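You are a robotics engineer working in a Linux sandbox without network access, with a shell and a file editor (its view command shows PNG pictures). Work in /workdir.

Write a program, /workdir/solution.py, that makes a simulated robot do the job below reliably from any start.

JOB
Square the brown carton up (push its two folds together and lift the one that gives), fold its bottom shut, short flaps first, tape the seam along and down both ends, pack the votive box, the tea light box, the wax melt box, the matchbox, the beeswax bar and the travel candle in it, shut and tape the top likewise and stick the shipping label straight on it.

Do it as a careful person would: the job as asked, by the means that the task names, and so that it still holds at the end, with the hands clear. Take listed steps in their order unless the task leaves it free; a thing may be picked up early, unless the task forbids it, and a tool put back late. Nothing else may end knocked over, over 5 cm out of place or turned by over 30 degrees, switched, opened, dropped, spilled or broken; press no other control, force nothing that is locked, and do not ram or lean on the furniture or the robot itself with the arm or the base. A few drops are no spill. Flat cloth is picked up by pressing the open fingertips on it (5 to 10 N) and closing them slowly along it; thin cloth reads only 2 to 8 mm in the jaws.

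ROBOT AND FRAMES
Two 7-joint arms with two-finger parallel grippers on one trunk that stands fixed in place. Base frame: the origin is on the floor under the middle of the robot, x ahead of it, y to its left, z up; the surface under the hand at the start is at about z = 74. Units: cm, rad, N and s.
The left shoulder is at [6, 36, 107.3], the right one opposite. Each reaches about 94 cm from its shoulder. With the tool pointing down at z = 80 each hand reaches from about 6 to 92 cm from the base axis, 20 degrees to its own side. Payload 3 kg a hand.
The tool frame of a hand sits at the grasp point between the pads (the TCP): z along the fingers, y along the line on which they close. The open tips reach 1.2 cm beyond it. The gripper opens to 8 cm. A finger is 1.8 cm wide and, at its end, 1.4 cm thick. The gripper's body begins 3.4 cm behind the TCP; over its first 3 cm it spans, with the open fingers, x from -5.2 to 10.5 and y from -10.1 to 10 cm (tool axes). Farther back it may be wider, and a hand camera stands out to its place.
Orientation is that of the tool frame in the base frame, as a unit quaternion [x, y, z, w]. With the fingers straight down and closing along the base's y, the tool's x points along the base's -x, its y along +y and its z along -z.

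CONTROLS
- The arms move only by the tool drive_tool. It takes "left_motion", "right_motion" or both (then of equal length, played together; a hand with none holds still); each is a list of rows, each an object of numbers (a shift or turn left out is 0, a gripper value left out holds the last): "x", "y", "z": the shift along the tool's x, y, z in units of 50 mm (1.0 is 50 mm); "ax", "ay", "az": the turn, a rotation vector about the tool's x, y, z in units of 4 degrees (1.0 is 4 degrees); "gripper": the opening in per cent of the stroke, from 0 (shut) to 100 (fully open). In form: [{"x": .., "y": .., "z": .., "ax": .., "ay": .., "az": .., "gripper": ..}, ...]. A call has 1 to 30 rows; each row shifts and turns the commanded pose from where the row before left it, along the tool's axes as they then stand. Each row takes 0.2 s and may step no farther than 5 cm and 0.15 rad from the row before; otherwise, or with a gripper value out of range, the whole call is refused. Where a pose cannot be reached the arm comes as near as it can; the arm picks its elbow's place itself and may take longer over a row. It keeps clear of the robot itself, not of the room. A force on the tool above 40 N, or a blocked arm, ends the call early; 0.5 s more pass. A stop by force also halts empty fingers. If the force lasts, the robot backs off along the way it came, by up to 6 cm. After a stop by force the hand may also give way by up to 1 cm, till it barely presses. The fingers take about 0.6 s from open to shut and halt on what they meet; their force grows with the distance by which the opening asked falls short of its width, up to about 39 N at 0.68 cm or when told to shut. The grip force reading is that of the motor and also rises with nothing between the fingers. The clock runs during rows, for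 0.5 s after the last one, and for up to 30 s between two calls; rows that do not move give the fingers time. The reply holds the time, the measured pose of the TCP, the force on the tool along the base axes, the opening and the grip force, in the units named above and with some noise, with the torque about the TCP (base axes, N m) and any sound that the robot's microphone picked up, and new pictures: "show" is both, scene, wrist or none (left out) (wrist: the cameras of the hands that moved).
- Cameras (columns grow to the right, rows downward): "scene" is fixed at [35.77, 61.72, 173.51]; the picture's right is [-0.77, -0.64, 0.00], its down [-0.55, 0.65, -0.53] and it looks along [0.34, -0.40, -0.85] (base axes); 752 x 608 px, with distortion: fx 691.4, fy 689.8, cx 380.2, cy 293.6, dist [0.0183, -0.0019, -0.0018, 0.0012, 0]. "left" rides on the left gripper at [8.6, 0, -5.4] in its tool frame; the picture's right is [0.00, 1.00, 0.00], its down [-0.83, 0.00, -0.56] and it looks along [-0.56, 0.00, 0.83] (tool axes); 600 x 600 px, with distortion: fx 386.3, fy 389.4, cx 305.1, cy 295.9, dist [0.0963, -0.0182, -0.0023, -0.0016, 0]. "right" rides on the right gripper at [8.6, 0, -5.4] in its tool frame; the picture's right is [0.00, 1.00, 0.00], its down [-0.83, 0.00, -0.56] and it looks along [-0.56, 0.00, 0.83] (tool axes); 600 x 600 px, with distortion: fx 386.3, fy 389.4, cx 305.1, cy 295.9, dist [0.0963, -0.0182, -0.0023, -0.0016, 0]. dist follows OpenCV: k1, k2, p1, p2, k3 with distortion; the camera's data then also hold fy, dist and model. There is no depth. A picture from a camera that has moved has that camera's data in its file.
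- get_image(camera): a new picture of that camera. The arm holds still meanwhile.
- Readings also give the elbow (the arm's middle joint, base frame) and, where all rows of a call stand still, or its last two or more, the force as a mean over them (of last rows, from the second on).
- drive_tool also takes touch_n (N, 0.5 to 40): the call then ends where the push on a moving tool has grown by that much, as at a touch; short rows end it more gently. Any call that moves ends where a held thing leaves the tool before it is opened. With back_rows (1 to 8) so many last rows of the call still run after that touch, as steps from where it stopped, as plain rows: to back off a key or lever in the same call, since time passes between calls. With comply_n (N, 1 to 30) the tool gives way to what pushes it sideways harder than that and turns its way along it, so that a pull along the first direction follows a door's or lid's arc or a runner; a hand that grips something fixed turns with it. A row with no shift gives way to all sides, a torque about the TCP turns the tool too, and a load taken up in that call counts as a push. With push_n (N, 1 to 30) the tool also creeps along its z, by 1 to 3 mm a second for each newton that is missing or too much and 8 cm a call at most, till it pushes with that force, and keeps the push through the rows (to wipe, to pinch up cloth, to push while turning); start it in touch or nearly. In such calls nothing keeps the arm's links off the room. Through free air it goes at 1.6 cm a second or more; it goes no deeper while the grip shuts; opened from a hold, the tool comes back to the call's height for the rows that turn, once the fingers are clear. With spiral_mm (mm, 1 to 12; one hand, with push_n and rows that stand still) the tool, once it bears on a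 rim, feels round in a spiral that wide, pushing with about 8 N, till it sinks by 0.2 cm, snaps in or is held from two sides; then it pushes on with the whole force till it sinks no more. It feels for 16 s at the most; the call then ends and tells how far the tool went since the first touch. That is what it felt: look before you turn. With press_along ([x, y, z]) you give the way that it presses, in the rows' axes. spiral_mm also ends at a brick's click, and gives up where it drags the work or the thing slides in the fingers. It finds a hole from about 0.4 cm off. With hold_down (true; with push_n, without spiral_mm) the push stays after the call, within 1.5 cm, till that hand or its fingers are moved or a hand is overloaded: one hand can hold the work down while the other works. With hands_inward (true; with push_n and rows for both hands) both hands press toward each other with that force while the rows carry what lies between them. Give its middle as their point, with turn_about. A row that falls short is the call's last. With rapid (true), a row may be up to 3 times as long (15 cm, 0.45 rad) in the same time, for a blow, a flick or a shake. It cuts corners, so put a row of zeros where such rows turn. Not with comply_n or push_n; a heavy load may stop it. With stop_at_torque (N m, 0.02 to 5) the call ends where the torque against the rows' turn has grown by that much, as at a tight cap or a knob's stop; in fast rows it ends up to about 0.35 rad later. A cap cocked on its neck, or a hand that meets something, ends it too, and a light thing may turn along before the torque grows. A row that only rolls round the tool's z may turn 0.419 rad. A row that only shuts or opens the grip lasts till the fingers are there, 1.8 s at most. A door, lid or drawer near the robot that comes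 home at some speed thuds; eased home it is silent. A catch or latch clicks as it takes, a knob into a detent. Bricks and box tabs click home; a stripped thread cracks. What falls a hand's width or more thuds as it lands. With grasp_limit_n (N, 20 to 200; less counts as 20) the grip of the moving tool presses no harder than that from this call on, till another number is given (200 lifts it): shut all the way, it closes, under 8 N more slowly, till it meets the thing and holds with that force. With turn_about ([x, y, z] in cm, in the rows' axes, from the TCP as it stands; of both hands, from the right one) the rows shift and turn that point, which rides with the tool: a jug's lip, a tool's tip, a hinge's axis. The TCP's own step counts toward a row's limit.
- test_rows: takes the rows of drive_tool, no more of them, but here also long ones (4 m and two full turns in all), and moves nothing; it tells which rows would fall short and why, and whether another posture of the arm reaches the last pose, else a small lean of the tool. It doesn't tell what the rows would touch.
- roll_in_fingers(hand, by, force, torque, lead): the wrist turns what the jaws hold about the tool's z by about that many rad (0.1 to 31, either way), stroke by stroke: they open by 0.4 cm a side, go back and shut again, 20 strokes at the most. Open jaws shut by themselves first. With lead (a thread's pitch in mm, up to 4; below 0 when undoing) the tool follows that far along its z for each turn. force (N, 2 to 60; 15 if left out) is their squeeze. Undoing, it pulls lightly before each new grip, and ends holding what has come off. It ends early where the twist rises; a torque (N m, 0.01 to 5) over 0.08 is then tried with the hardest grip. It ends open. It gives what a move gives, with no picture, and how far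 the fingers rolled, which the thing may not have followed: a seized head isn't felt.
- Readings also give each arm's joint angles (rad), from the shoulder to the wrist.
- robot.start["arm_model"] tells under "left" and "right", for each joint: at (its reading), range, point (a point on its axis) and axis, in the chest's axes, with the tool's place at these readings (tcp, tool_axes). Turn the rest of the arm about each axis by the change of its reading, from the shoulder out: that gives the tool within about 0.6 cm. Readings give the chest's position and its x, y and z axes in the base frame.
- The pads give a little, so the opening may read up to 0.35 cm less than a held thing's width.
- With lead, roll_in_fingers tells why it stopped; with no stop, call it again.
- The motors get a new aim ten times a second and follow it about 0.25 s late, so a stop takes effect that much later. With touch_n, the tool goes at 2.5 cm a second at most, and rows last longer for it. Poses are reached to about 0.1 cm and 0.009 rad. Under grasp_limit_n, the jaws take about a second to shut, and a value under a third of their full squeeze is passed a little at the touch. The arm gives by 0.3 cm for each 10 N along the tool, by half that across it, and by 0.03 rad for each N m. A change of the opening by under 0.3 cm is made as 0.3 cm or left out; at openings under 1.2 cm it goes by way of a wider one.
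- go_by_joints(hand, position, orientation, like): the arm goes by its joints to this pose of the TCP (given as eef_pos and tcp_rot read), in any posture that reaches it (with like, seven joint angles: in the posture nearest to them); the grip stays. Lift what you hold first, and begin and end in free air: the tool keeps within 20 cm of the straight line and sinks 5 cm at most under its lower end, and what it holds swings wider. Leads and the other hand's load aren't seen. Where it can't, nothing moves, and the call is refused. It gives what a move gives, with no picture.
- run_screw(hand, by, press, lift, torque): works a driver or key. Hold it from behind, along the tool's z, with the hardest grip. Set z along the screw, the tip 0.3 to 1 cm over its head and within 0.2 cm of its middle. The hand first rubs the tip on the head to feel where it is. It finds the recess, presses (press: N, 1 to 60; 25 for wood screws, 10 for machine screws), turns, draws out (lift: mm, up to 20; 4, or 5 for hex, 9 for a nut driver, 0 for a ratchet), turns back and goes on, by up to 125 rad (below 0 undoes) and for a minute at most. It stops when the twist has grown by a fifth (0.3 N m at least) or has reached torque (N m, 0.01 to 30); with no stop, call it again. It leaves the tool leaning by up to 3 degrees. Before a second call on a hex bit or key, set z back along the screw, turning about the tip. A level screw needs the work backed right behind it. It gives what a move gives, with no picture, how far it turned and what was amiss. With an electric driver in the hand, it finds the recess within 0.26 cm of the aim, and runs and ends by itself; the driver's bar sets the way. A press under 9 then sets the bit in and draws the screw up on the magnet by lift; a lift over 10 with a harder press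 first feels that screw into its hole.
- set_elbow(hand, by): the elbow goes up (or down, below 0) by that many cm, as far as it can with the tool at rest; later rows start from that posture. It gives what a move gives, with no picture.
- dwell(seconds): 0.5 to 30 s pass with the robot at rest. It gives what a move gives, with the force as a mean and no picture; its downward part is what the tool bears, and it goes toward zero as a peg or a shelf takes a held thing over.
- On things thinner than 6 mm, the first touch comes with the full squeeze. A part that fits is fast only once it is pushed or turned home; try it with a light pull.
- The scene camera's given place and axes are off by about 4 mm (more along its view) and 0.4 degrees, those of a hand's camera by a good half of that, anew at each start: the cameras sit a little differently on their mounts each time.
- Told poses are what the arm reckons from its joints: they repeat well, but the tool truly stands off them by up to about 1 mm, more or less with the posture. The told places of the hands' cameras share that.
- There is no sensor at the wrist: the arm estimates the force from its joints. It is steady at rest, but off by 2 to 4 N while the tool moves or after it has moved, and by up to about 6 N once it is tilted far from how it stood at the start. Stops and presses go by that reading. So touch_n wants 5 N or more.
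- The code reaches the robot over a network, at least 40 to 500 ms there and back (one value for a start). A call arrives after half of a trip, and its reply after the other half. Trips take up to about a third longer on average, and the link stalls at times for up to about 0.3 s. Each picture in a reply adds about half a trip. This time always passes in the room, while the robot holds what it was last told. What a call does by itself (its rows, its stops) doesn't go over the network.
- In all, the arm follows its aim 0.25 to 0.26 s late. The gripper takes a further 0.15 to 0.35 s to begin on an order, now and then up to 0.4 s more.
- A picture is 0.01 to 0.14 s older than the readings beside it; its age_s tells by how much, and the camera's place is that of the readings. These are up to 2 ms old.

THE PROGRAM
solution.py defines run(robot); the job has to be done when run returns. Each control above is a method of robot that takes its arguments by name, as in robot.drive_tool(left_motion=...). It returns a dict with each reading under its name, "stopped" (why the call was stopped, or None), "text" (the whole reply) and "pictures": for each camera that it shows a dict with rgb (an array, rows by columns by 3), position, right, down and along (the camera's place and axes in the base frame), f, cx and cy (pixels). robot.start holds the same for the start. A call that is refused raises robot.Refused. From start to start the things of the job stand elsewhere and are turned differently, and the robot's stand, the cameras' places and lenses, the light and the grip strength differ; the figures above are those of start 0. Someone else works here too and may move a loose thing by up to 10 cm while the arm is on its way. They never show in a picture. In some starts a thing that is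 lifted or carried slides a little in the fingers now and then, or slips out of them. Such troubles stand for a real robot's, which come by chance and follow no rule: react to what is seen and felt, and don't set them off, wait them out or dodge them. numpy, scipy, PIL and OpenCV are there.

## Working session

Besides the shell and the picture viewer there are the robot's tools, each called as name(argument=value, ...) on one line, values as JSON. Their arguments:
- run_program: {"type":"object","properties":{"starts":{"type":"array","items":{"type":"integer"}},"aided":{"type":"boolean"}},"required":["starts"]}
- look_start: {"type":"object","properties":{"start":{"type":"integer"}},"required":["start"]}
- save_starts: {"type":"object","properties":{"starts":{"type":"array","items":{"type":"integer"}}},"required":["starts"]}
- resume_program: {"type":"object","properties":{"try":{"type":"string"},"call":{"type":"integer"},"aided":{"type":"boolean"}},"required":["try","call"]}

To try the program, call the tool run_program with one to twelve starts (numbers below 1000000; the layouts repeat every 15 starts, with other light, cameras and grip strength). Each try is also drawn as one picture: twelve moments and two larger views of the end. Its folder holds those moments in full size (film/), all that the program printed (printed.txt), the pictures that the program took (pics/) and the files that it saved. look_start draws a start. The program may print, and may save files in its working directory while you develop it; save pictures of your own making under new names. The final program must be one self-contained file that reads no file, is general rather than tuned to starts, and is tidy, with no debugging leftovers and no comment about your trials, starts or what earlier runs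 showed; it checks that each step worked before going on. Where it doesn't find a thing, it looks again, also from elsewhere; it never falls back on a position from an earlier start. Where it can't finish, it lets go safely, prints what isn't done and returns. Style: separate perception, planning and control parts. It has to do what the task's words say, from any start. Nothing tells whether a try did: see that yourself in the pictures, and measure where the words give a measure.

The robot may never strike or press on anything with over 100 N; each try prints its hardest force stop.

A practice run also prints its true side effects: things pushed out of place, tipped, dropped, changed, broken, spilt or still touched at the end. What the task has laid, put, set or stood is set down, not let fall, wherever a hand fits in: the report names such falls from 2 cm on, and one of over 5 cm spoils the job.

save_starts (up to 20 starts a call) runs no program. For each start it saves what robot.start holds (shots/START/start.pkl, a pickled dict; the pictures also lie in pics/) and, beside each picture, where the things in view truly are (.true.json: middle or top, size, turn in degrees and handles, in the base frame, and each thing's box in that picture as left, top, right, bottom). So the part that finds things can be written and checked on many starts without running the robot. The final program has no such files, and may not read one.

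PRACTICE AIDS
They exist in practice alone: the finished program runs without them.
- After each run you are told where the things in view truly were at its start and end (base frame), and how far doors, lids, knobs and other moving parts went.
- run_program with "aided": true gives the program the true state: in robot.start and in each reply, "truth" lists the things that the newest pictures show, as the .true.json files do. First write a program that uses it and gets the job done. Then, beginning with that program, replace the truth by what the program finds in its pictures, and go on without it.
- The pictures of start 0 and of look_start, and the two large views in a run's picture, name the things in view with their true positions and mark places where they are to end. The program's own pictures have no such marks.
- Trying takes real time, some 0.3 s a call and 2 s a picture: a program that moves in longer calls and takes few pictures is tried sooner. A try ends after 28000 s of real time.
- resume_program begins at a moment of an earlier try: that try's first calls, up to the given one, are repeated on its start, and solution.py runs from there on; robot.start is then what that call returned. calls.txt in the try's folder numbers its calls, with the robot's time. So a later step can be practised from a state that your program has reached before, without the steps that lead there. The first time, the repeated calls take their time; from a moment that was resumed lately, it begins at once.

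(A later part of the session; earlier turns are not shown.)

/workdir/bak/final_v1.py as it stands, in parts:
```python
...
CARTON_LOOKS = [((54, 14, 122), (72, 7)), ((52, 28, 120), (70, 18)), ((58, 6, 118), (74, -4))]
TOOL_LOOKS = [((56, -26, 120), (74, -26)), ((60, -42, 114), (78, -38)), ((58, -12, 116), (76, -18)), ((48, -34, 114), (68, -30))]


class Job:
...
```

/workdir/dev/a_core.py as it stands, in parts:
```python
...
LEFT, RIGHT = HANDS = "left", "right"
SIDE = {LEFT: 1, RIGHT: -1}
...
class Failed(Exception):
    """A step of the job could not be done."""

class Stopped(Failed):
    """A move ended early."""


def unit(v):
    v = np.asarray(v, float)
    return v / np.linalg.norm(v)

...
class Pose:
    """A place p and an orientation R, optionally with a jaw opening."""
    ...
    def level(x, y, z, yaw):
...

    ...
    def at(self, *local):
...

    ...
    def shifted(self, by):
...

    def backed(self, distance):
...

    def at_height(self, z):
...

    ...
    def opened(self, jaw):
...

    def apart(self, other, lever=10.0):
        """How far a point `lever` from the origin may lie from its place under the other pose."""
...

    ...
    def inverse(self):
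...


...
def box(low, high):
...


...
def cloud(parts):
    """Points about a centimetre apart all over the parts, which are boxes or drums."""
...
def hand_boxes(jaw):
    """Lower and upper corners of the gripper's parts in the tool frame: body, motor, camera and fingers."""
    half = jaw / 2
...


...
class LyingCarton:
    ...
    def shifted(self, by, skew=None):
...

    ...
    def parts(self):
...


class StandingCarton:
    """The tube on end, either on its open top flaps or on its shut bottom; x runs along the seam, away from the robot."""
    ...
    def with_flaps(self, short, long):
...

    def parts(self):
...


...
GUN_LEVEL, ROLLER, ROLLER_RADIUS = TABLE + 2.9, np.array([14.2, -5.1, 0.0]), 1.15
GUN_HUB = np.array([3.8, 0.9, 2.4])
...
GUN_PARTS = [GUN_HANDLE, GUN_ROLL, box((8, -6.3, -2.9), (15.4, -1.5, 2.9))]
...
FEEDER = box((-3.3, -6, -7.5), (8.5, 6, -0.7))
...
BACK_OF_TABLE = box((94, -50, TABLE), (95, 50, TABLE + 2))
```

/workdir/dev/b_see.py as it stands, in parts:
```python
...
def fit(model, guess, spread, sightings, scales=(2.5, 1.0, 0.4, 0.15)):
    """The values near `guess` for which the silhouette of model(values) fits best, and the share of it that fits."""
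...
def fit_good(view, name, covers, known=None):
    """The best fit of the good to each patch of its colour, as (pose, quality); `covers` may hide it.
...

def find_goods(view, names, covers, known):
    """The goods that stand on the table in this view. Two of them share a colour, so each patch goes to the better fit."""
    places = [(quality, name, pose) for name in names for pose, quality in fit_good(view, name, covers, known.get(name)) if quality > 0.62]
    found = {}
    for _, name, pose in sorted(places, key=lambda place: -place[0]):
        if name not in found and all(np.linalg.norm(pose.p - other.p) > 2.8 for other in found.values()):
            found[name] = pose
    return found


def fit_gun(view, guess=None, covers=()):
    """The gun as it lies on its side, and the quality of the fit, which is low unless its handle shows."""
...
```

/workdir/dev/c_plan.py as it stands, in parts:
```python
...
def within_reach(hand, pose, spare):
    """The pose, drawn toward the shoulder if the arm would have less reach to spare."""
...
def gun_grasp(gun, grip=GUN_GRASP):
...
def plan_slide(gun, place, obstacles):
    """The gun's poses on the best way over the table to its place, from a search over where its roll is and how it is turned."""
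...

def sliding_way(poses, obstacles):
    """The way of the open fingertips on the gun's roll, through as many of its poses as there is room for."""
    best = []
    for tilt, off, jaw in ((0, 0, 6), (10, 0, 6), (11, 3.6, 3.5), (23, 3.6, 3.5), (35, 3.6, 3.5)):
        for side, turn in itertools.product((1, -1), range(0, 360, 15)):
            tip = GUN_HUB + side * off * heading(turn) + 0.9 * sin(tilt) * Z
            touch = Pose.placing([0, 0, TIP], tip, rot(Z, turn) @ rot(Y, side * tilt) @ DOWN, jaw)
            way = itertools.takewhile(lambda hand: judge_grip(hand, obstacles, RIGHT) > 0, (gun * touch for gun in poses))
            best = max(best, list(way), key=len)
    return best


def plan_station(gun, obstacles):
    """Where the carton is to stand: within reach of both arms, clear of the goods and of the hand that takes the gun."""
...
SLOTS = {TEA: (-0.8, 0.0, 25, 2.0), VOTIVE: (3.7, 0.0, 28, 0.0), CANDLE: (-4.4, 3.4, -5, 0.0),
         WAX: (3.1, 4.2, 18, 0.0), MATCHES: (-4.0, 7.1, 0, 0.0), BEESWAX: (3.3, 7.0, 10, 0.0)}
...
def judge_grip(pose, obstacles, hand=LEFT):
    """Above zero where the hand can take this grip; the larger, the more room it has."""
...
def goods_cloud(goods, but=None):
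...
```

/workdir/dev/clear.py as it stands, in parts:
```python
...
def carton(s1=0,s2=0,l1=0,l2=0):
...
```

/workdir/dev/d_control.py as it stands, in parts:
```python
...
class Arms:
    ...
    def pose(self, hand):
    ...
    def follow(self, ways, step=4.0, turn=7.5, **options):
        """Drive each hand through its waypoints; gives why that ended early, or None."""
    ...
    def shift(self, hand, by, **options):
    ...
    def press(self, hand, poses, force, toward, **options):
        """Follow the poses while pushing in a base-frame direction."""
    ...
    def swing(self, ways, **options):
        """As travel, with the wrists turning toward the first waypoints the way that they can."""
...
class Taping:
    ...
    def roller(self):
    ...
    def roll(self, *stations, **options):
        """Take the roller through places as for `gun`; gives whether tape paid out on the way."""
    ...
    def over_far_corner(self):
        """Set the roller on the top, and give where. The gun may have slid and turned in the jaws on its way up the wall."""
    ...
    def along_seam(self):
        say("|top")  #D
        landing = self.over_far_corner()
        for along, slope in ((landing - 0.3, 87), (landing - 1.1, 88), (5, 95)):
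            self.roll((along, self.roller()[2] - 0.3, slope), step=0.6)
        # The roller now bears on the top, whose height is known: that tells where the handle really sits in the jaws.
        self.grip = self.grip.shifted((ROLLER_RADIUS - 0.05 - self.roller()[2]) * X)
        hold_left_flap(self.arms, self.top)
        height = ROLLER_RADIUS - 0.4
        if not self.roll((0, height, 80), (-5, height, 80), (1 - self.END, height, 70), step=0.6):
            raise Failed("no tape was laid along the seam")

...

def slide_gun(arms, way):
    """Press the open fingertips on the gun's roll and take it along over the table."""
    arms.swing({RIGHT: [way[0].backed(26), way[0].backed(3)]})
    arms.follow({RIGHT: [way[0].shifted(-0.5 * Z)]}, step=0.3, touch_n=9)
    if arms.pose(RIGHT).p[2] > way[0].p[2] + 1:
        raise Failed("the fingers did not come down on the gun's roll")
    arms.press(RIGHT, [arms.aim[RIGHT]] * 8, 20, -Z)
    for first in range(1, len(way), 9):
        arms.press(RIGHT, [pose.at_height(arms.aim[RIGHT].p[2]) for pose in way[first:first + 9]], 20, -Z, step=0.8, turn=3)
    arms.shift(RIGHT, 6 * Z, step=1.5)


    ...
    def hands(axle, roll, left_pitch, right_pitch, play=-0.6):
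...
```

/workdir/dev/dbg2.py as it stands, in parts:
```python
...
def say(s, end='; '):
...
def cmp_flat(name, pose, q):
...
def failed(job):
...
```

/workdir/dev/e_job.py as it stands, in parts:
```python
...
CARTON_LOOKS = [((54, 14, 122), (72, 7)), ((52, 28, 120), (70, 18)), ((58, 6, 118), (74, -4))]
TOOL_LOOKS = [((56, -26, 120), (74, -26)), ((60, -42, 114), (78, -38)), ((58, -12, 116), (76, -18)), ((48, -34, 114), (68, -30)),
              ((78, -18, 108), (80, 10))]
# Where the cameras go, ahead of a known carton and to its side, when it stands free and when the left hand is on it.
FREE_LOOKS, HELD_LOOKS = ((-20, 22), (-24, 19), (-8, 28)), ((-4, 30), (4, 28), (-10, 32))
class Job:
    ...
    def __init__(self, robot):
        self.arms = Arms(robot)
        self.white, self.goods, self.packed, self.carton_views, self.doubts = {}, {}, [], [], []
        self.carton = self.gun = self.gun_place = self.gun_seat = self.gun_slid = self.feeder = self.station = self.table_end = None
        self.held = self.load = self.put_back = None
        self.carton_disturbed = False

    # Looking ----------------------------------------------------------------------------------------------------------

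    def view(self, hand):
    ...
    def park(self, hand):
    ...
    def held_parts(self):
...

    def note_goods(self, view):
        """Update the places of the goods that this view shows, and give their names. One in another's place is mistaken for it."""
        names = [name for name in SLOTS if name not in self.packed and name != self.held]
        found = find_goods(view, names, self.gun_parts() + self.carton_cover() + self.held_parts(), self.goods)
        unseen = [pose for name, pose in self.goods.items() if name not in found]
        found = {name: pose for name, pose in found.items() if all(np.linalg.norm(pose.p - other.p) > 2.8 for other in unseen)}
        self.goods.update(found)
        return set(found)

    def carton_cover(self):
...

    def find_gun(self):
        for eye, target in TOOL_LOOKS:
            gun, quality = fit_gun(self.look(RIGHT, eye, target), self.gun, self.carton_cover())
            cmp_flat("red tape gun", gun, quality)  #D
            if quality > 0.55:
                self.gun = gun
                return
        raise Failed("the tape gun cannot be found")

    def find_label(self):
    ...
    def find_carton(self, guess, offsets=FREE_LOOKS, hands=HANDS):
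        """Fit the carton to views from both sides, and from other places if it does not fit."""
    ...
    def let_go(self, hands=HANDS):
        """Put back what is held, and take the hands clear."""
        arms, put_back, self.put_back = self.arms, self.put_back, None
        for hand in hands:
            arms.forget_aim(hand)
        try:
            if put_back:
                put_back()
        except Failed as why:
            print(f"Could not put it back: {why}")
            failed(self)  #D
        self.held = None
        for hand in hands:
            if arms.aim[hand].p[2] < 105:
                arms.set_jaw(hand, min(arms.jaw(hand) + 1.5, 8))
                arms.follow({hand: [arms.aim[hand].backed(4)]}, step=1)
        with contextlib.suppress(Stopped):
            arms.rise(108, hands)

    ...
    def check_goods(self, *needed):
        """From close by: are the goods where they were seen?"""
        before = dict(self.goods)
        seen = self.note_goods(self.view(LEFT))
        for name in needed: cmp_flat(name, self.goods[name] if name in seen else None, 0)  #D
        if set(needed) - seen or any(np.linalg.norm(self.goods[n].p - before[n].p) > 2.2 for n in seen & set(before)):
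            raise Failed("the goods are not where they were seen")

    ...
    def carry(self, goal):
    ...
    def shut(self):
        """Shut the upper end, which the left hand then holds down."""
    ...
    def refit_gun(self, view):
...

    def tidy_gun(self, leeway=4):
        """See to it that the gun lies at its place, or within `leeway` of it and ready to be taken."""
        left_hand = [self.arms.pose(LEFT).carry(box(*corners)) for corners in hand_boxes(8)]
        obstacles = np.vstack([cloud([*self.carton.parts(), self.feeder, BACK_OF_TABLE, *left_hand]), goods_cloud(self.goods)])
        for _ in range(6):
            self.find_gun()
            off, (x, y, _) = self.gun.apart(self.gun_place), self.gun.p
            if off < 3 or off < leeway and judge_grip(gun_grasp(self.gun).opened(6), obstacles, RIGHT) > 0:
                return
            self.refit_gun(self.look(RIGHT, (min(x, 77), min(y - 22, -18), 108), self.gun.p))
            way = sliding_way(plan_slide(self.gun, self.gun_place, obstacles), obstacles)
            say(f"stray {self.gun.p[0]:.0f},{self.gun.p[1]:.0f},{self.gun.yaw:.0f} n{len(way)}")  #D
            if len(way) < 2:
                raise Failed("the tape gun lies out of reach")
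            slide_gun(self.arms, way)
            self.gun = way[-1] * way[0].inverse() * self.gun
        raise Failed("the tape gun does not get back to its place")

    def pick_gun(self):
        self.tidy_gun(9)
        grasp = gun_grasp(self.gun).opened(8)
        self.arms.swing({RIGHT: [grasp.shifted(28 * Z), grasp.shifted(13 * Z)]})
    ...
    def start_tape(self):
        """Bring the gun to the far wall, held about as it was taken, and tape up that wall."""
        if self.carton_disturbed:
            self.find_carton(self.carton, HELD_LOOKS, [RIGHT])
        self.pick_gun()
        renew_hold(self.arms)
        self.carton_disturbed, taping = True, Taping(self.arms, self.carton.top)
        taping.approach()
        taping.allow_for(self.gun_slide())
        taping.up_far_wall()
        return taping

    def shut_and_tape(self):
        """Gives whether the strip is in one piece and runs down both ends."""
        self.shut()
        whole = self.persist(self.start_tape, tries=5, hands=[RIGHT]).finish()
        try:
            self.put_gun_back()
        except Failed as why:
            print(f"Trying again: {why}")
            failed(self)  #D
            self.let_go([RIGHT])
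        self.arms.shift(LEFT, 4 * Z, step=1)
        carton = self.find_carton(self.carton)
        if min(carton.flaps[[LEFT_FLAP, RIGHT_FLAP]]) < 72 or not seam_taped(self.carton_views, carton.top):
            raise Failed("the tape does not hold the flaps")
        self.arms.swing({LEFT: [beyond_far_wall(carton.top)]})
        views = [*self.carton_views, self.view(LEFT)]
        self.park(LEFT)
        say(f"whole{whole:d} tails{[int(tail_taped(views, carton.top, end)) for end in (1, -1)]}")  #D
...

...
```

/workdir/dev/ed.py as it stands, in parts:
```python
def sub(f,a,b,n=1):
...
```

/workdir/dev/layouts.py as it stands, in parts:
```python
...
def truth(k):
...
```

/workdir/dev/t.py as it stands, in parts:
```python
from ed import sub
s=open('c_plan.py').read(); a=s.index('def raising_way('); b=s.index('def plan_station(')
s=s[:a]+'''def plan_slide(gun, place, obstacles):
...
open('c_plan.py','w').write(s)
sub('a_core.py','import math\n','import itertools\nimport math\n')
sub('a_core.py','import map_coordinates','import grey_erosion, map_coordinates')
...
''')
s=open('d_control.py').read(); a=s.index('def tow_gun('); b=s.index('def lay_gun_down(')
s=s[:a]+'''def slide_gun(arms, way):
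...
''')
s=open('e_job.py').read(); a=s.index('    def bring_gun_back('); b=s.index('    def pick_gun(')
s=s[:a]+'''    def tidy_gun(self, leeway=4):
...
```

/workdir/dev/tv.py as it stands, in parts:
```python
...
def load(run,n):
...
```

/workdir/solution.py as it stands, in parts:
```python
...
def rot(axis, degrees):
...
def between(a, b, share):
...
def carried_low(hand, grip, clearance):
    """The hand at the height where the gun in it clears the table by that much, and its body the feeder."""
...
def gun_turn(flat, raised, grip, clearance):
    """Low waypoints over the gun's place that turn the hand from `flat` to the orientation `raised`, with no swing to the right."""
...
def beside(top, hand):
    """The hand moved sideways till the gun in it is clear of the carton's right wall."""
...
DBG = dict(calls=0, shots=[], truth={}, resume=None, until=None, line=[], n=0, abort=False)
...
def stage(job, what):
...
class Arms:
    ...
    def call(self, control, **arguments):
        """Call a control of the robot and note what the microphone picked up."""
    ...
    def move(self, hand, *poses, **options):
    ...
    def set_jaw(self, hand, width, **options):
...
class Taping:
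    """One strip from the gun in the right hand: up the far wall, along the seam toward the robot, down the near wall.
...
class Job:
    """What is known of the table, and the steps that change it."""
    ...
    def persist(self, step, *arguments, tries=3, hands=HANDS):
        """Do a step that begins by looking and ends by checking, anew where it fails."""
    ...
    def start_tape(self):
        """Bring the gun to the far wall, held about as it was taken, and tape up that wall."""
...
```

```bash
cd /workdir/dev
cat > p_.py <<'E'
from ed import sub
sub('a_core.py','''class Stopped(Failed):
    """A move ended early."""
''','''class Stopped(Failed):
    """A move ended early."""


class OutOfReach(Failed):
    """The hands that are free cannot see a thing or get at it."""
''')
sub('c_plan.py','''def sliding_way(poses, obstacles):''','''def sliding_way(hand, poses, obstacles):''')
sub('c_plan.py','''            way = itertools.takewhile(lambda hand: judge_grip(hand, obstacles, RIGHT) > 0, (gun * touch for gun in poses))''',
'''            way = itertools.takewhile(lambda pose: judge_grip(pose, obstacles, hand) > 0, (gun * touch for gun in poses))''')
sub('d_control.py','''def slide_gun(arms, way):
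    """Press the open fingertips on the gun's roll and take it along over the table."""
    arms.swing({RIGHT: [way[0].backed(26), way[0].backed(3)]})
    arms.follow({RIGHT: [way[0].shifted(-0.5 * Z)]}, step=0.3, touch_n=9)
    if arms.pose(RIGHT).p[2] > way[0].p[2] + 1:
        raise Failed("the fingers did not come down on the gun's roll")
    arms.press(RIGHT, [arms.aim[RIGHT]] * 8, 20, -Z)
    for first in range(1, len(way), 9):
        arms.press(RIGHT, [pose.at_height(arms.aim[RIGHT].p[2]) for pose in way[first:first + 9]], 20, -Z, step=0.8, turn=3)
    arms.shift(RIGHT, 6 * Z, step=1.5)
''','''def slide_gun(arms, hand, way):
    """Press the open fingertips on the gun's roll and take it along over the table."""
    arms.swing({hand: [within_reach(hand, way[0].shifted(height * Z), spare) for height, spare in ((26, 1.5), (14, 0.5), (3, 0))]})
    arms.follow({hand: [way[0].shifted(-0.5 * Z)]}, step=0.3, touch_n=9)
    if arms.pose(hand).p[2] > way[0].p[2] + 1:
        raise Failed("the fingers did not come down on the gun's roll")
    arms.press(hand, [arms.aim[hand]] * 8, 20, -Z)
    for first in range(1, len(way), 9):
        arms.press(hand, [pose.at_height(arms.aim[hand].p[2]) for pose in way[first:first + 9]], 20, -Z, step=0.8, turn=3)
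    arms.shift(hand, 6 * Z, step=1.5)
''')
sub('d_control.py','''        landing = self.over_far_corner()
        for along, slope in ((landing - 0.3, 87), (landing - 1.1, 88), (5, 95)):
            self.roll((along, self.roller()[2] - 0.3, slope), step=0.6)
''','''        landing = self.over_far_corner()
        for along in landing - np.arange(0.3, 1.2, 0.2):
            height = self.roller()[2]
            self.roll((along, height - 0.3, 87), step=0.6)
            if self.roller()[2] > height - 0.15:
                break
        for along, slope in ((along - 0.8, 88), (5, 95)):
            self.roll((along, self.roller()[2] - 0.3, slope), step=0.6)
''')
sub('b_see.py','''def find_goods(view, names, covers, known):
    """The goods that stand on the table in this view. Two of them share a colour, so each patch goes to the better fit."""
    places = [(quality, name, pose) for name in names for pose, quality in fit_good(view, name, covers, known.get(name)) if quality > 0.62]
''','''def find_goods(view, names, covers, known, aside=()):
    """The goods that stand on the table in this view; those `aside` may be cut off, so only a clear fit counts for them.

    Two of the goods share a colour, so each patch goes to the better fit.
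    """
    places = [(quality, name, pose) for name in names for pose, quality in fit_good(view, name, covers, known.get(name))
              if quality > (0.75 if name in aside else 0.62)]
''')
sub('e_job.py','''    def note_goods(self, view):''','''    def note_goods(self, view, aside=()):''')
sub('e_job.py','''self.held_parts(), self.goods)
''','''self.held_parts(), self.goods, aside)
''')
sub('e_job.py','''        seen = self.note_goods(self.view(LEFT))
''','''        seen = self.note_goods(self.view(LEFT), set(SLOTS) - set(needed))
''')
sub('e_job.py','''TOOL_LOOKS = [((56, -26, 120), (74, -26)), ((60, -42, 114), (78, -38)), ((58, -12, 116), (76, -18)), ((48, -34, 114), (68, -30)),
              ((78, -18, 108), (80, 10))]
''','''TOOL_LOOKS = [((56, -26, 120), (74, -26)), ((60, -42, 114), (78, -38)), ((58, -12, 116), (76, -18)), ((48, -34, 114), (68, -30))]
LOOKS_BEHIND = {RIGHT: ((78, -18, 108), (80, 10)), LEFT: ((78, 38, 108), (82, 14))}
''')
sub('e_job.py','''        self.carton_disturbed = False

''','''        self.carton_disturbed = self.gun_astray = False

''')
sub('e_job.py','''    def find_gun(self):
        for eye, target in TOOL_LOOKS:
            gun, quality = fit_gun(self.look(RIGHT, eye, target), self.gun, self.carton_cover())
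            cmp_flat("red tape gun", gun, quality)  #D
            if quality > 0.55:
                self.gun = gun
                return
        raise Failed("the tape gun cannot be found")
''','''    def find_gun(self, hands=HANDS):
        for hand, look in [(RIGHT, look) for look in TOOL_LOOKS] + [(hand, LOOKS_BEHIND[hand]) for hand in LOOKS_BEHIND if hand in hands]:
            gun, quality = fit_gun(self.look(hand, *look), self.gun, self.carton_cover())
            cmp_flat("red tape gun", gun, quality)  #D
            if hand == LEFT:
                self.park(LEFT)
            if quality > 0.55:
                self.gun = gun
                return
        raise OutOfReach("the tape gun cannot be found")
''')
sub('e_job.py','''            except Failed as why:
                print(f"Trying again: {why}")
                failed(self)  #D
                self.let_go(hands)
''','''            except Failed as why:
                if isinstance(why, OutOfReach) and hands != HANDS:
                    raise
                print(f"Trying again: {why}")
                failed(self)  #D
                self.let_go(hands)
''')
sub('e_job.py','''    def tidy_gun(self, leeway=4):
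        """See to it that the gun lies at its place, or within `leeway` of it and ready to be taken."""
        left_hand = [self.arms.pose(LEFT).carry(box(*corners)) for corners in hand_boxes(8)]
        obstacles = np.vstack([cloud([*self.carton.parts(), self.feeder, BACK_OF_TABLE, *left_hand]), goods_cloud(self.goods)])
        for _ in range(6):
            self.find_gun()
            off, (x, y, _) = self.gun.apart(self.gun_place), self.gun.p
            if off < 3 or off < leeway and judge_grip(gun_grasp(self.gun).opened(6), obstacles, RIGHT) > 0:
                return
            self.refit_gun(self.look(RIGHT, (min(x, 77), min(y - 22, -18), 108), self.gun.p))
            way = sliding_way(plan_slide(self.gun, self.gun_place, obstacles), obstacles)
            say(f"stray {self.gun.p[0]:.0f},{self.gun.p[1]:.0f},{self.gun.yaw:.0f} n{len(way)}")  #D
            if len(way) < 2:
                raise Failed("the tape gun lies out of reach")
            slide_gun(self.arms, way)
            self.gun = way[-1] * way[0].inverse() * self.gun
        raise Failed("the tape gun does not get back to its place")

    def pick_gun(self):
        self.tidy_gun(9)
''','''    def slide_gun_home(self, obstacles, hands):
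        """Slide the gun toward its place, as far as the right hand can or else the left."""
        for hand in hands[::-1]:
            if hand == LEFT:
                self.park(RIGHT)
            (x, y, _), side = self.gun.p, SIDE[hand]
            if side * (y - self.carton.rim.p[1]) > -14:
                self.refit_gun(self.look(hand, (min(x, 77), side * max(side * y + 22, 18 + 16 * (hand == LEFT)), 108), self.gun.p))
            way = sliding_way(hand, plan_slide(self.gun, self.gun_place, obstacles), obstacles)
            say(f"stray {hand[0]} {self.gun.p[0]:.0f},{self.gun.p[1]:.0f},{self.gun.yaw:.0f} n{len(way)}")  #D
            if len(way) > 1:
                slide_gun(self.arms, hand, way)
                self.gun = way[-1] * way[0].inverse() * self.gun
                return self.park(LEFT) if hand == LEFT else None
        raise OutOfReach("the tape gun lies out of reach")

    def tidy_gun(self, leeway=4, hands=HANDS):
        """See to it that the gun lies at its place, or within `leeway` of it and ready to be taken."""
        busy = [] if LEFT in hands else [self.arms.pose(LEFT).carry(box(*corners)) for corners in hand_boxes(8)]
        obstacles = np.vstack([cloud([*self.carton.parts(), self.feeder, BACK_OF_TABLE, *busy]), goods_cloud(self.goods)])
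        self.gun_astray = True
        for _ in range(7):
            self.find_gun(hands)
            off = self.gun.apart(self.gun_place)
            if off < 3 or off < leeway and judge_grip(gun_grasp(self.gun).opened(6), obstacles, RIGHT) > 0:
                self.gun_astray = False
                return
            self.slide_gun_home(obstacles, hands)
        raise Failed("the tape gun does not get back to its place")

    def pick_gun(self):
        self.tidy_gun(9, [RIGHT])
''')
sub('e_job.py','''            self.find_carton(self.carton, HELD_LOOKS, [RIGHT])
        self.pick_gun()''','''            self.carton = self.find_carton(self.carton, HELD_LOOKS, [RIGHT]).with_flaps(90, 90)
        self.pick_gun()''')
sub('e_job.py','''        self.shut()
        whole =''','''        if self.gun_astray:
            self.find_carton(self.carton)
            self.park(LEFT)
            self.tidy_gun(9)
        self.shut()
        whole =''')
E
./rp p_.py
cat > t_tow3.py <<'E'
import time,sys
from c_plan import *
from layouts import truth
rng=np.random.default_rng(int(sys.argv[1])); tot=ok=0
for k in range(int(sys.argv[1]),15,4):
    T=truth(k)
    if 'red tape gun' not in T or 'shipping label' not in T: continue
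    g=T['red tape gun']; l=T['shipping label']
    place=Pose.level(*g['centre'],g['yaw']); feeder=Pose.level(*l['centre'],l['yaw']+90).carry(FEEDER)
    st=plan_station(place,cloud([place.carry(p) for p in GUN_PARTS])); out=[]
    for up in (False,True):
        c=StandingCarton(up,st.p[0]+0.5,st.p[1]-1,-5,90,78,53,78,53)
        obs=cloud([*c.parts(),feeder,BACK_OF_TABLE]); tree=cKDTree(cloud([*c.parts(),feeder])); n=0
        for _ in range(200):
            if n==4: break
            if n<2: gun=Pose.level(rng.uniform(78,90),rng.uniform(-3,12),GUN_LEVEL,rng.uniform(-180,180))
            else: gun=Pose.level(rng.uniform(78,91),rng.uniform(10,22),GUN_LEVEL,rng.uniform(-135,-55))
            if tree.query(cloud([gun.carry(p) for p in GUN_PARTS]))[0].min()<0.6: continue
            n+=1; t=time.time(); s=f'({gun.p[0]:.0f},{gun.p[1]:.0f},{gun.yaw:.0f})'; tot+=1; worst=9
            for it in range(7):
                if gun.apart(place)<3: s=s+f'ok' +('' if worst>0.45 else f'w{worst:.1f}'); ok+=1; break
                poses=plan_slide(gun,place,obs)
                for h in (RIGHT,LEFT):
                    way=sliding_way(h,poses,obs)
                    if len(way)>1: break
                else: s+=f'NOWAY{gun.at(*GUN_HUB)[:2].round()}{gun.yaw:.0f}'; break
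                s+=f'{h[0]}{len(way)}'
                worst=min(worst,*(tree.query(cloud([q.carry(p) for p in GUN_PARTS]))[0].min() for q in poses[1:len(way)]))
                gun=poses[len(way)-1]
            else: s+='FAIL'
            out.append(s+(f' {time.time()-t:.0f}s' if time.time()-t>40 else ''))
        print(k,up,' '.join(out),flush=True); out=[]
print(ok,tot)
E
(timeout 500 ./rp t_tow3.py 0 > /tmp/a.txt 2>&1 &) ; timeout 500 ./rp t_tow3.py 1 > /tmp/b.txt 2>&1; sleep 20; cat /tmp/a.txt /tmp/b.txt
```

```text
0 False (88,-2,83)NOWAY[88.  1.]83 (90,7,54)NOWAY[91. 11.]54 (87,16,-110)NOWAY[87. 12.]-110 (84,21,-60)l2l3l2NOWAY[81. 13.]-44
0 True (89,0,44)NOWAY[91.  4.]44 (85,1,62)NOWAY[86.  5.]62 (79,18,-61)l4NOWAY[81. 10.]-68 (84,21,-95)l3l2l3NOWAY[81. 10.]-68
4 False (89,4,93)NOWAY[88.  8.]93 (84,5,103)NOWAY[82.  8.]103 (83,19,-78)NOWAY[85. 15.]-78 (90,11,-77)NOWAY[92.  8.]-77
1 False (82,9,-71)NOWAY[84.  6.]-71 (90,8,15)NOWAY[93. 10.]15 (82,12,-57)NOWAY[84.  9.]-57 (85,11,-85)NOWAY[86.  8.]-85
1 True (87,6,150)NOWAY[84.  7.]150 (85,1,122)NOWAY[82.  4.]122 (85,16,-75)NOWAY[86. 13.]-75 (88,12,-71)l3NOWAY[88.  6.]-70
5 False (81,-3,52)NOWAY[83.  1.]52 (87,10,-79)NOWAY[88.  6.]-79 (81,18,-71)NOWAY[83. 14.]-71 (91,12,-96)NOWAY[91.  8.]-96
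5 True (89,3,32)NOWAY[91.  6.]32 (88,10,58)l3NOWAY[86. 11.]74 (89,11,-69)l3NOWAY[88.  5.]-86 (87,12,-103)NOWAY[87.  8.]-103
0 16
```

```bash
cd /workdir/dev; cat build.py; python - <<'E'
import pickle
r,h,w=pickle.load(open('/workdir/runs/098_start80/v179r.pkl','rb'))
T=r['truth']; T=T['things'] if isinstance(T,dict) else T
for t in T:
    if 'gun' in t['name'] or 'leaf' in t['name'] or 'sheet' in t['name']: print(t)
print([t['name'] for t in T])
E
```

```text
"""build.py [final] [key=value ...] -> /workdir/solution.py"""
import sys,re,os
os.chdir('/workdir/dev'); final='final' in sys.argv; out=[]
for f in ['a_core','b_see','c_plan']+([] if final else ['dbg2'])+['d_control','e_job']:
    L=[l for l in open(f+'.py').read().split('\n') if not (l.endswith('#D') and (final or l.startswith('from ')))]
    out.append('\n'.join(L).strip('\n'))
s='\n\n\n'.join(out)+'\n'
if not final: s+=''.join(f"DBG[{a.split('=')[0]!r}] = {a.split('=',1)[1]}\n" for a in sys.argv[1:])
open('/workdir/solution.py','w').write(s); compile(s,'solution','exec'); print(len(s.split('\n')),'lines')
['brown carton', 'votive box', 'brown carton inside', 'tea light box', 'wax melt box', 'matchbox', 'beeswax bar', 'travel candle', 'shipping label', 'brown carton front bottom flap', 'brown carton back bottom flap', 'brown carton right bottom flap', 'brown carton left bottom flap', 'brown carton back wall', 'brown carton right wall', 'brown carton left wall']
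```

```bash
cd /workdir/dev; cat > x_drop2.py <<'E'
real_approach=Taping.approach
def run(robot):
    rng=np.random.default_rng(int(abs(robot.start['left_eef_pos'][0]*1000+robot.start['right_eef_pos'][1]*77)))
    job=Job(robot); f=float(rng.choice([0.6,0.8,1.0,1.0])); upright=rng.random()<0.45
    def approach(self):
        arms, start = self.arms, self.gun(*self.START)
        low = carried_low(Pose(start.p - 4 * self.e2, rot(self.e1, -40) @ start.R), self.grip, 1.0)
        arms.move(RIGHT, *gun_turn(arms.aim[RIGHT], low.R, self.grip, 0.3), step=2.5, turn=5)
        arms.move(RIGHT,beside(self.top, low), low, between(low,start,f),step=2.5,turn=5)
        say(f"\nDROP {f} up{upright} {arms.aim[RIGHT].p.round()}")
        arms.set_jaw(RIGHT,3.2); arms.call('dwell',seconds=2)
        arms.move(RIGHT,arms.aim[RIGHT].backed(6).opened(8)); job.look(RIGHT,(80,-14,112),(82,8)); 
        T=DBG['shots'][-1].get('red tape gun'); say(str(T and {k:T[k] for k in T if k in('centre','yaw','tilt','axes')}))
        stage(job,'shut and tape the top' if upright else 'shut and tape the bottom')
        raise SystemExit
    steps=[job.survey,job.square,job.stand]+([job.seal,job.turn_upright] if upright else [])
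    try:
        for s in steps: job.persist(s)
        Taping.approach=approach; job.shut(); job.start_tape()
    except SystemExit: pass
    except Failed as why: say('F '+str(why)[:60])
E
python build.py; cat x_drop2.py >> ../solution.py
```

```text
2376 lines
```

run_program(starts=[0,1,2,3,4,5,6,7,8,9,10,11], aided=true)

```text
start 0: the program ran to its end; ended at 287 s after 145 calls; force stops 0; side effects: pc carton back bottom is still touched; pc carton front bottom is still touched; picture: runs/099_start0/film.png
truly, at the start (base frame, cm): brown carton middle [65.7, 14.7, 74.2], turned -67.0 degrees; votive box middle [60.0, 33.2, 76.1], turned 134.0 degrees; brown carton inside top [61.6, 12.9, 82.3], turned -67.0 degrees; tea light box middle [83.7, 56.4, 75.7], turned -113.0 degrees; wax melt box middle [70.6, 45.7, 75.4], turned 22.0 degrees; matchbox middle [72.3, 35.0, 74.9], turned -101.0 degrees; beeswax bar middle [84.7, 29.0, 75.1], turned 24.0 degrees; travel candle middle [54.7, 49.6, 75.8], turned 47.0 degrees; shipping label middle [84.8, -36.6, 81.5], turned -86.0 degrees; brown carton back bottom flap middle [63.5, -3.6, 75.1], turned to 0.0 degrees (shut 90.0, open 0.0); brown carton back wall middle [72.0, 0.0, 75.1], turned to 178.0 degrees (shut 90.0, open 0.0); brown carton front bottom flap middle [57.3, 11.1, 74.2], turned to 0.0 degrees (shut 90.0, open 0.0); brown carton left bottom flap middle [56.5, 14.0, 74.8], turned to 0.0 degrees (shut 90.0, open 0.0); brown carton back top flap middle [80.4, 3.5, 75.1], turned to 0.0 degrees (shut 90.0, open 0.0); brown carton left wall middle [64.5, 17.4, 74.8], turned to 2.0 degrees (shut 90.0, open 0.0); red tape gun middle [80.3, -19.6, 76.9], turned -4.0 degrees
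truly, at the end (base frame, cm): brown carton middle [64.3, 15.4, 87.1], turned 176.0 degrees; votive box middle [60.0, 33.2, 76.1], turned 134.0 degrees; brown carton inside top [63.7, 7.2, 91.6], turned 176.0 degrees; tea light box middle [83.7, 56.4, 75.7], turned -113.0 degrees; wax melt box middle [70.6, 45.7, 75.4], turned 22.0 degrees; matchbox middle [72.3, 35.0, 74.9], turned -101.0 degrees; beeswax bar middle [84.7, 29.0, 75.1], turned 24.0 degrees; travel candle middle [54.7, 49.6, 75.8], turned 47.0 degrees; shipping label middle [84.8, -36.6, 81.5], turned -86.0 degrees; brown carton back bottom flap middle [62.8, 3.2, 92.2], turned to 90.3 degrees (shut 90.0, open 0.0); brown carton front bottom flap middle [64.0, 11.3, 92.2], turned to 90.3 degrees (shut 90.0, open 0.0); brown carton right bottom flap middle [56.3, 7.6, 91.8], turned to 90.0 degrees (shut 90.0, open 0.0); brown carton left bottom flap middle [70.5, 6.9, 91.8], turned to 90.0 degrees (shut 90.0, open 0.0); brown carton back wall middle [62.5, -0.9, 87.1], turned to 92.4 degrees (shut 90.0, open 0.0); brown carton right wall middle [52.2, 8.1, 87.1], turned to 87.6 degrees (shut 90.0, open 0.0); brown carton left wall middle [74.5, 6.4, 87.1], turned to 87.6 degrees (shut 90.0, open 0.0)
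truly, parts that move: brown carton back bottom flap turns from 90 (shut) to 0 (open) degrees: 0 at the start, -2.7 to 90.3 on the way, 90.3 at the end; brown carton back wall turns from 90 (shut) to 0 (open) degrees: 178 at the start, 45 to 178 on the way, 92.4 at the end; brown carton front bottom flap turns from 90 (shut) to 0 (open) degrees: 0 at the start, -1.5 to 90.3 on the way, 90.3 at the end; brown carton left bottom flap turns from 90 (shut) to 0 (open) degrees: 0 at the start, 0 to 120.8 on the way, 90 at the end; brown carton back top flap turns from 90 (shut) to 0 (open) degrees: 0 at the start, 0 to 0.1 on the way, 0.1 at the end; brown carton left wall turns from 90 (shut) to 0 (open) degrees: 2 at the start, 2 to 109.6 on the way, 87.6 at the end; brown carton right bottom flap turns from 90 (shut) to 0 (open) degrees: -0 at the start, -0 to 120 on the way, 90 at the end; brown carton left top flap turns from 90 (shut) to 0 (open) degrees: 0 at the start, 0 to 0 on the way, 0 at the end

start 1: the program ran to its end; ended at 322 s after 150 calls; force stops 0; side effects: pc carton back bottom is still touched; pc carton front bottom is still touched; picture: runs/099_start1/film.png
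truly, at the start (base frame, cm): brown carton middle [73.0, 18.0, 74.2], turned -90.0 degrees; votive box middle [73.2, 57.1, 76.1], turned 25.0 degrees; brown carton inside top [68.5, 18.0, 82.3], turned -90.0 degrees; tea light box middle [73.5, 46.4, 75.7], turned -29.0 degrees; wax melt box middle [85.4, 47.4, 75.4], turned -173.0 degrees; matchbox middle [67.3, 34.0, 74.9], turned -155.0 degrees; beeswax bar middle [86.1, 36.8, 75.1], turned -153.0 degrees; travel candle middle [65.2, 56.2, 75.8], turned 12.0 degrees; shipping label middle [77.5, -34.0, 81.5], turned -90.0 degrees; red tape gun middle [73.9, -19.1, 76.9], turned 10.0 degrees; brown carton right bottom flap middle [64.3, -1.0, 74.5], turned to -0.0 degrees (shut 90.0, open 0.0); brown carton right wall middle [73.0, -1.0, 74.5], turned to 2.0 degrees (shut 90.0, open 0.0); brown carton back bottom flap middle [63.9, 2.0, 75.1], turned to 0.0 degrees (shut 90.0, open 0.0); brown carton back wall middle [73.0, 2.0, 75.1], turned to 178.0 degrees (shut 90.0, open 0.0); brown carton right top flap middle [81.7, -1.0, 74.5], turned to -0.0 degrees (shut 90.0, open 0.0); brown carton back top flap middle [82.1, 2.0, 75.1], turned to 0.0 degrees (shut 90.0, open 0.0)
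truly, at the end (base frame, cm): brown carton middle [64.5, 15.6, 87.1], turned 170.0 degrees; votive box middle [73.2, 57.1, 76.1], turned 25.0 degrees; brown carton inside top [63.1, 7.6, 91.6], turned 170.0 degrees; tea light box middle [73.5, 46.4, 75.7], turned -29.0 degrees; wax melt box middle [85.4, 47.4, 75.4], turned -173.0 degrees; beeswax bar middle [86.1, 36.8, 75.1], turned -153.0 degrees; travel candle middle [65.2, 56.2, 75.8], turned 12.0 degrees; shipping label middle [77.5, -34.0, 81.5], turned -90.0 degrees; brown carton right bottom flap middle [55.7, 8.7, 91.8], turned to 90.0 degrees (shut 90.0, open 0.0); brown carton front bottom flap middle [63.8, 11.6, 92.2], turned to 90.3 degrees (shut 90.0, open 0.0); brown carton back bottom flap middle [61.8, 3.6, 92.2], turned to 90.3 degrees (shut 90.0, open 0.0); brown carton left bottom flap middle [69.8, 6.6, 91.8], turned to 90.0 degrees (shut 90.0, open 0.0); brown carton right wall middle [51.8, 9.5, 87.1], turned to 87.6 degrees (shut 90.0, open 0.0); brown carton back wall middle [61.1, -0.4, 87.1], turned to 92.4 degrees (shut 90.0, open 0.0); brown carton left wall middle [73.8, 5.7, 87.1], turned to 87.6 degrees (shut 90.0, open 0.0); brown carton right top flap middle [51.8, 9.6, 78.4], turned to 0.0 degrees (shut 90.0, open 0.0)
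truly, parts that move: brown carton right bottom flap turns from 90 (shut) to 0 (open) degrees: -0 at the start, -0 to 119.9 on the way, 90 at the end; brown carton right wall turns from 90 (shut) to 0 (open) degrees: 2 at the start, 2 to 135 on the way, 87.6 at the end; brown carton back bottom flap turns from 90 (shut) to 0 (open) degrees: 0 at the start, -2.5 to 90.3 on the way, 90.3 at the end; brown carton back wall turns from 90 (shut) to 0 (open) degrees: 178 at the start, 45 to 178 on the way, 92.4 at the end; brown carton right top flap turns from 90 (shut) to 0 (open) degrees: -0 at the start, -0 to -0 on the way, 0 at the end; brown carton back top flap turns from 90 (shut) to 0 (open) degrees: 0 at the start, -0.1 to 1.4 on the way, 1.4 at the end; brown carton left bottom flap turns from 90 (shut) to 0 (open) degrees: 0 at the start, 0 to 121.4 on the way, 90 at the end; brown carton front bottom flap turns from 90 (shut) to 0 (open) degrees: 0 at the start, -1.5 to 90.3 on the way, 90.3 at the end

start 2: the program ran to its end; ended at 319 s after 156 calls; force stops 0; side effects: pc carton back bottom is still touched; pc carton front bottom is still touched; picture: runs/099_start2/film.png
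truly, at the start (base frame, cm): brown carton middle [68.4, 16.9, 74.2], turned -76.0 degrees; votive box middle [72.4, 55.6, 76.1], turned 105.0 degrees; brown carton inside top [64.1, 15.8, 82.3], turned -76.0 degrees; tea light box middle [83.7, 33.5, 75.7], turned 95.0 degrees; wax melt box middle [77.0, 46.0, 75.4], turned -102.0 degrees; matchbox middle [86.3, 49.3, 74.9], turned -145.0 degrees; beeswax bar middle [73.1, 35.5, 75.1], turned -20.0 degrees; travel candle middle [59.3, 40.7, 75.8], turned -84.0 degrees; shipping label middle [76.7, -35.9, 81.5], turned -87.0 degrees; brown carton back bottom flap middle [63.4, -0.8, 75.1], turned to 0.0 degrees (shut 90.0, open 0.0); brown carton front bottom flap middle [59.5, 14.7, 74.2], turned to 0.0 degrees (shut 90.0, open 0.0); brown carton back wall middle [72.2, 1.4, 75.1], turned to 178.0 degrees (shut 90.0, open 0.0); brown carton left bottom flap middle [59.2, 17.7, 74.8], turned to 0.0 degrees (shut 90.0, open 0.0); brown carton left wall middle [67.7, 19.8, 74.8], turned to 2.0 degrees (shut 90.0, open 0.0); red tape gun middle [74.2, -17.2, 76.9], turned 14.0 degrees; brown carton back top flap middle [81.1, 3.5, 75.1], turned to 0.0 degrees (shut 90.0, open 0.0)
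truly, at the end (base frame, cm): brown carton middle [64.0, 16.1, 87.1], turned 173.0 degrees; votive box middle [72.4, 55.6, 76.1], turned 105.0 degrees; brown carton inside top [63.0, 8.0, 91.6], turned 173.0 degrees; tea light box middle [83.7, 33.5, 75.7], turned 95.0 degrees; wax melt box middle [77.0, 46.0, 75.4], turned -102.0 degrees; matchbox middle [86.3, 49.3, 74.9], turned -145.0 degrees; beeswax bar middle [73.1, 35.5, 75.1], turned -21.0 degrees; travel candle middle [59.3, 40.7, 75.8], turned -84.0 degrees; shipping label middle [76.7, -35.9, 81.5], turned -87.0 degrees; brown carton right bottom flap middle [55.8, 8.8, 91.8], turned to 90.0 degrees (shut 90.0, open 0.0); brown carton front bottom flap middle [63.5, 12.1, 92.2], turned to 90.3 degrees (shut 90.0, open 0.0); brown carton back bottom flap middle [62.2, 3.9, 92.2], turned to 90.3 degrees (shut 90.0, open 0.0); brown carton left bottom flap middle [69.9, 7.2, 91.8], turned to 90.0 degrees (shut 90.0, open 0.0); brown carton right wall middle [51.7, 9.4, 87.1], turned to 88.6 degrees (shut 90.0, open 0.0); brown carton back wall middle [61.7, -0.1, 87.1], turned to 91.4 degrees (shut 90.0, open 0.0); brown carton left wall middle [74.0, 6.6, 87.1], turned to 88.6 degrees (shut 90.0, open 0.0)
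truly, parts that move: brown carton back bottom flap turns from 90 (shut) to 0 (open) degrees: 0 at the start, -2.6 to 90.3 on the way, 90.3 at the end; brown carton front bottom flap turns from 90 (shut) to 0 (open) degrees: 0 at the start, -1.5 to 90.3 on the way, 90.3 at the end; brown carton back wall turns from 90 (shut) to 0 (open) degrees: 178 at the start, 45 to 178 on the way, 91.4 at the end; brown carton left bottom flap turns from 90 (shut) to 0 (open) degrees: 0 at the start, 0 to 120.4 on the way, 90 at the end; brown carton left wall turns from 90 (shut) to 0 (open) degrees: 2 at the start, 2 to 109.3 on the way, 88.6 at the end; brown carton back top flap turns from 90 (shut) to 0 (open) degrees: 0 at the start, 0 to 0.1 on the way, 0.1 at the end; brown carton right bottom flap turns from 90 (shut) to 0 (open) degrees: -0 at the start, -0 to 121.5 on the way, 90 at the end; brown carton left top flap turns from 90 (shut) to 0 (open) degrees: 0 at the start, 0 to 0 on the way, 0 at the end

start 3: the program ran to its end; ended at 603 s after 271 calls; force stops 1, the hardest at 41 N; side effects: pc carton back top is still touched; pc carton front top is still touched; pc gun is still touched; picture: runs/099_start3/film.png
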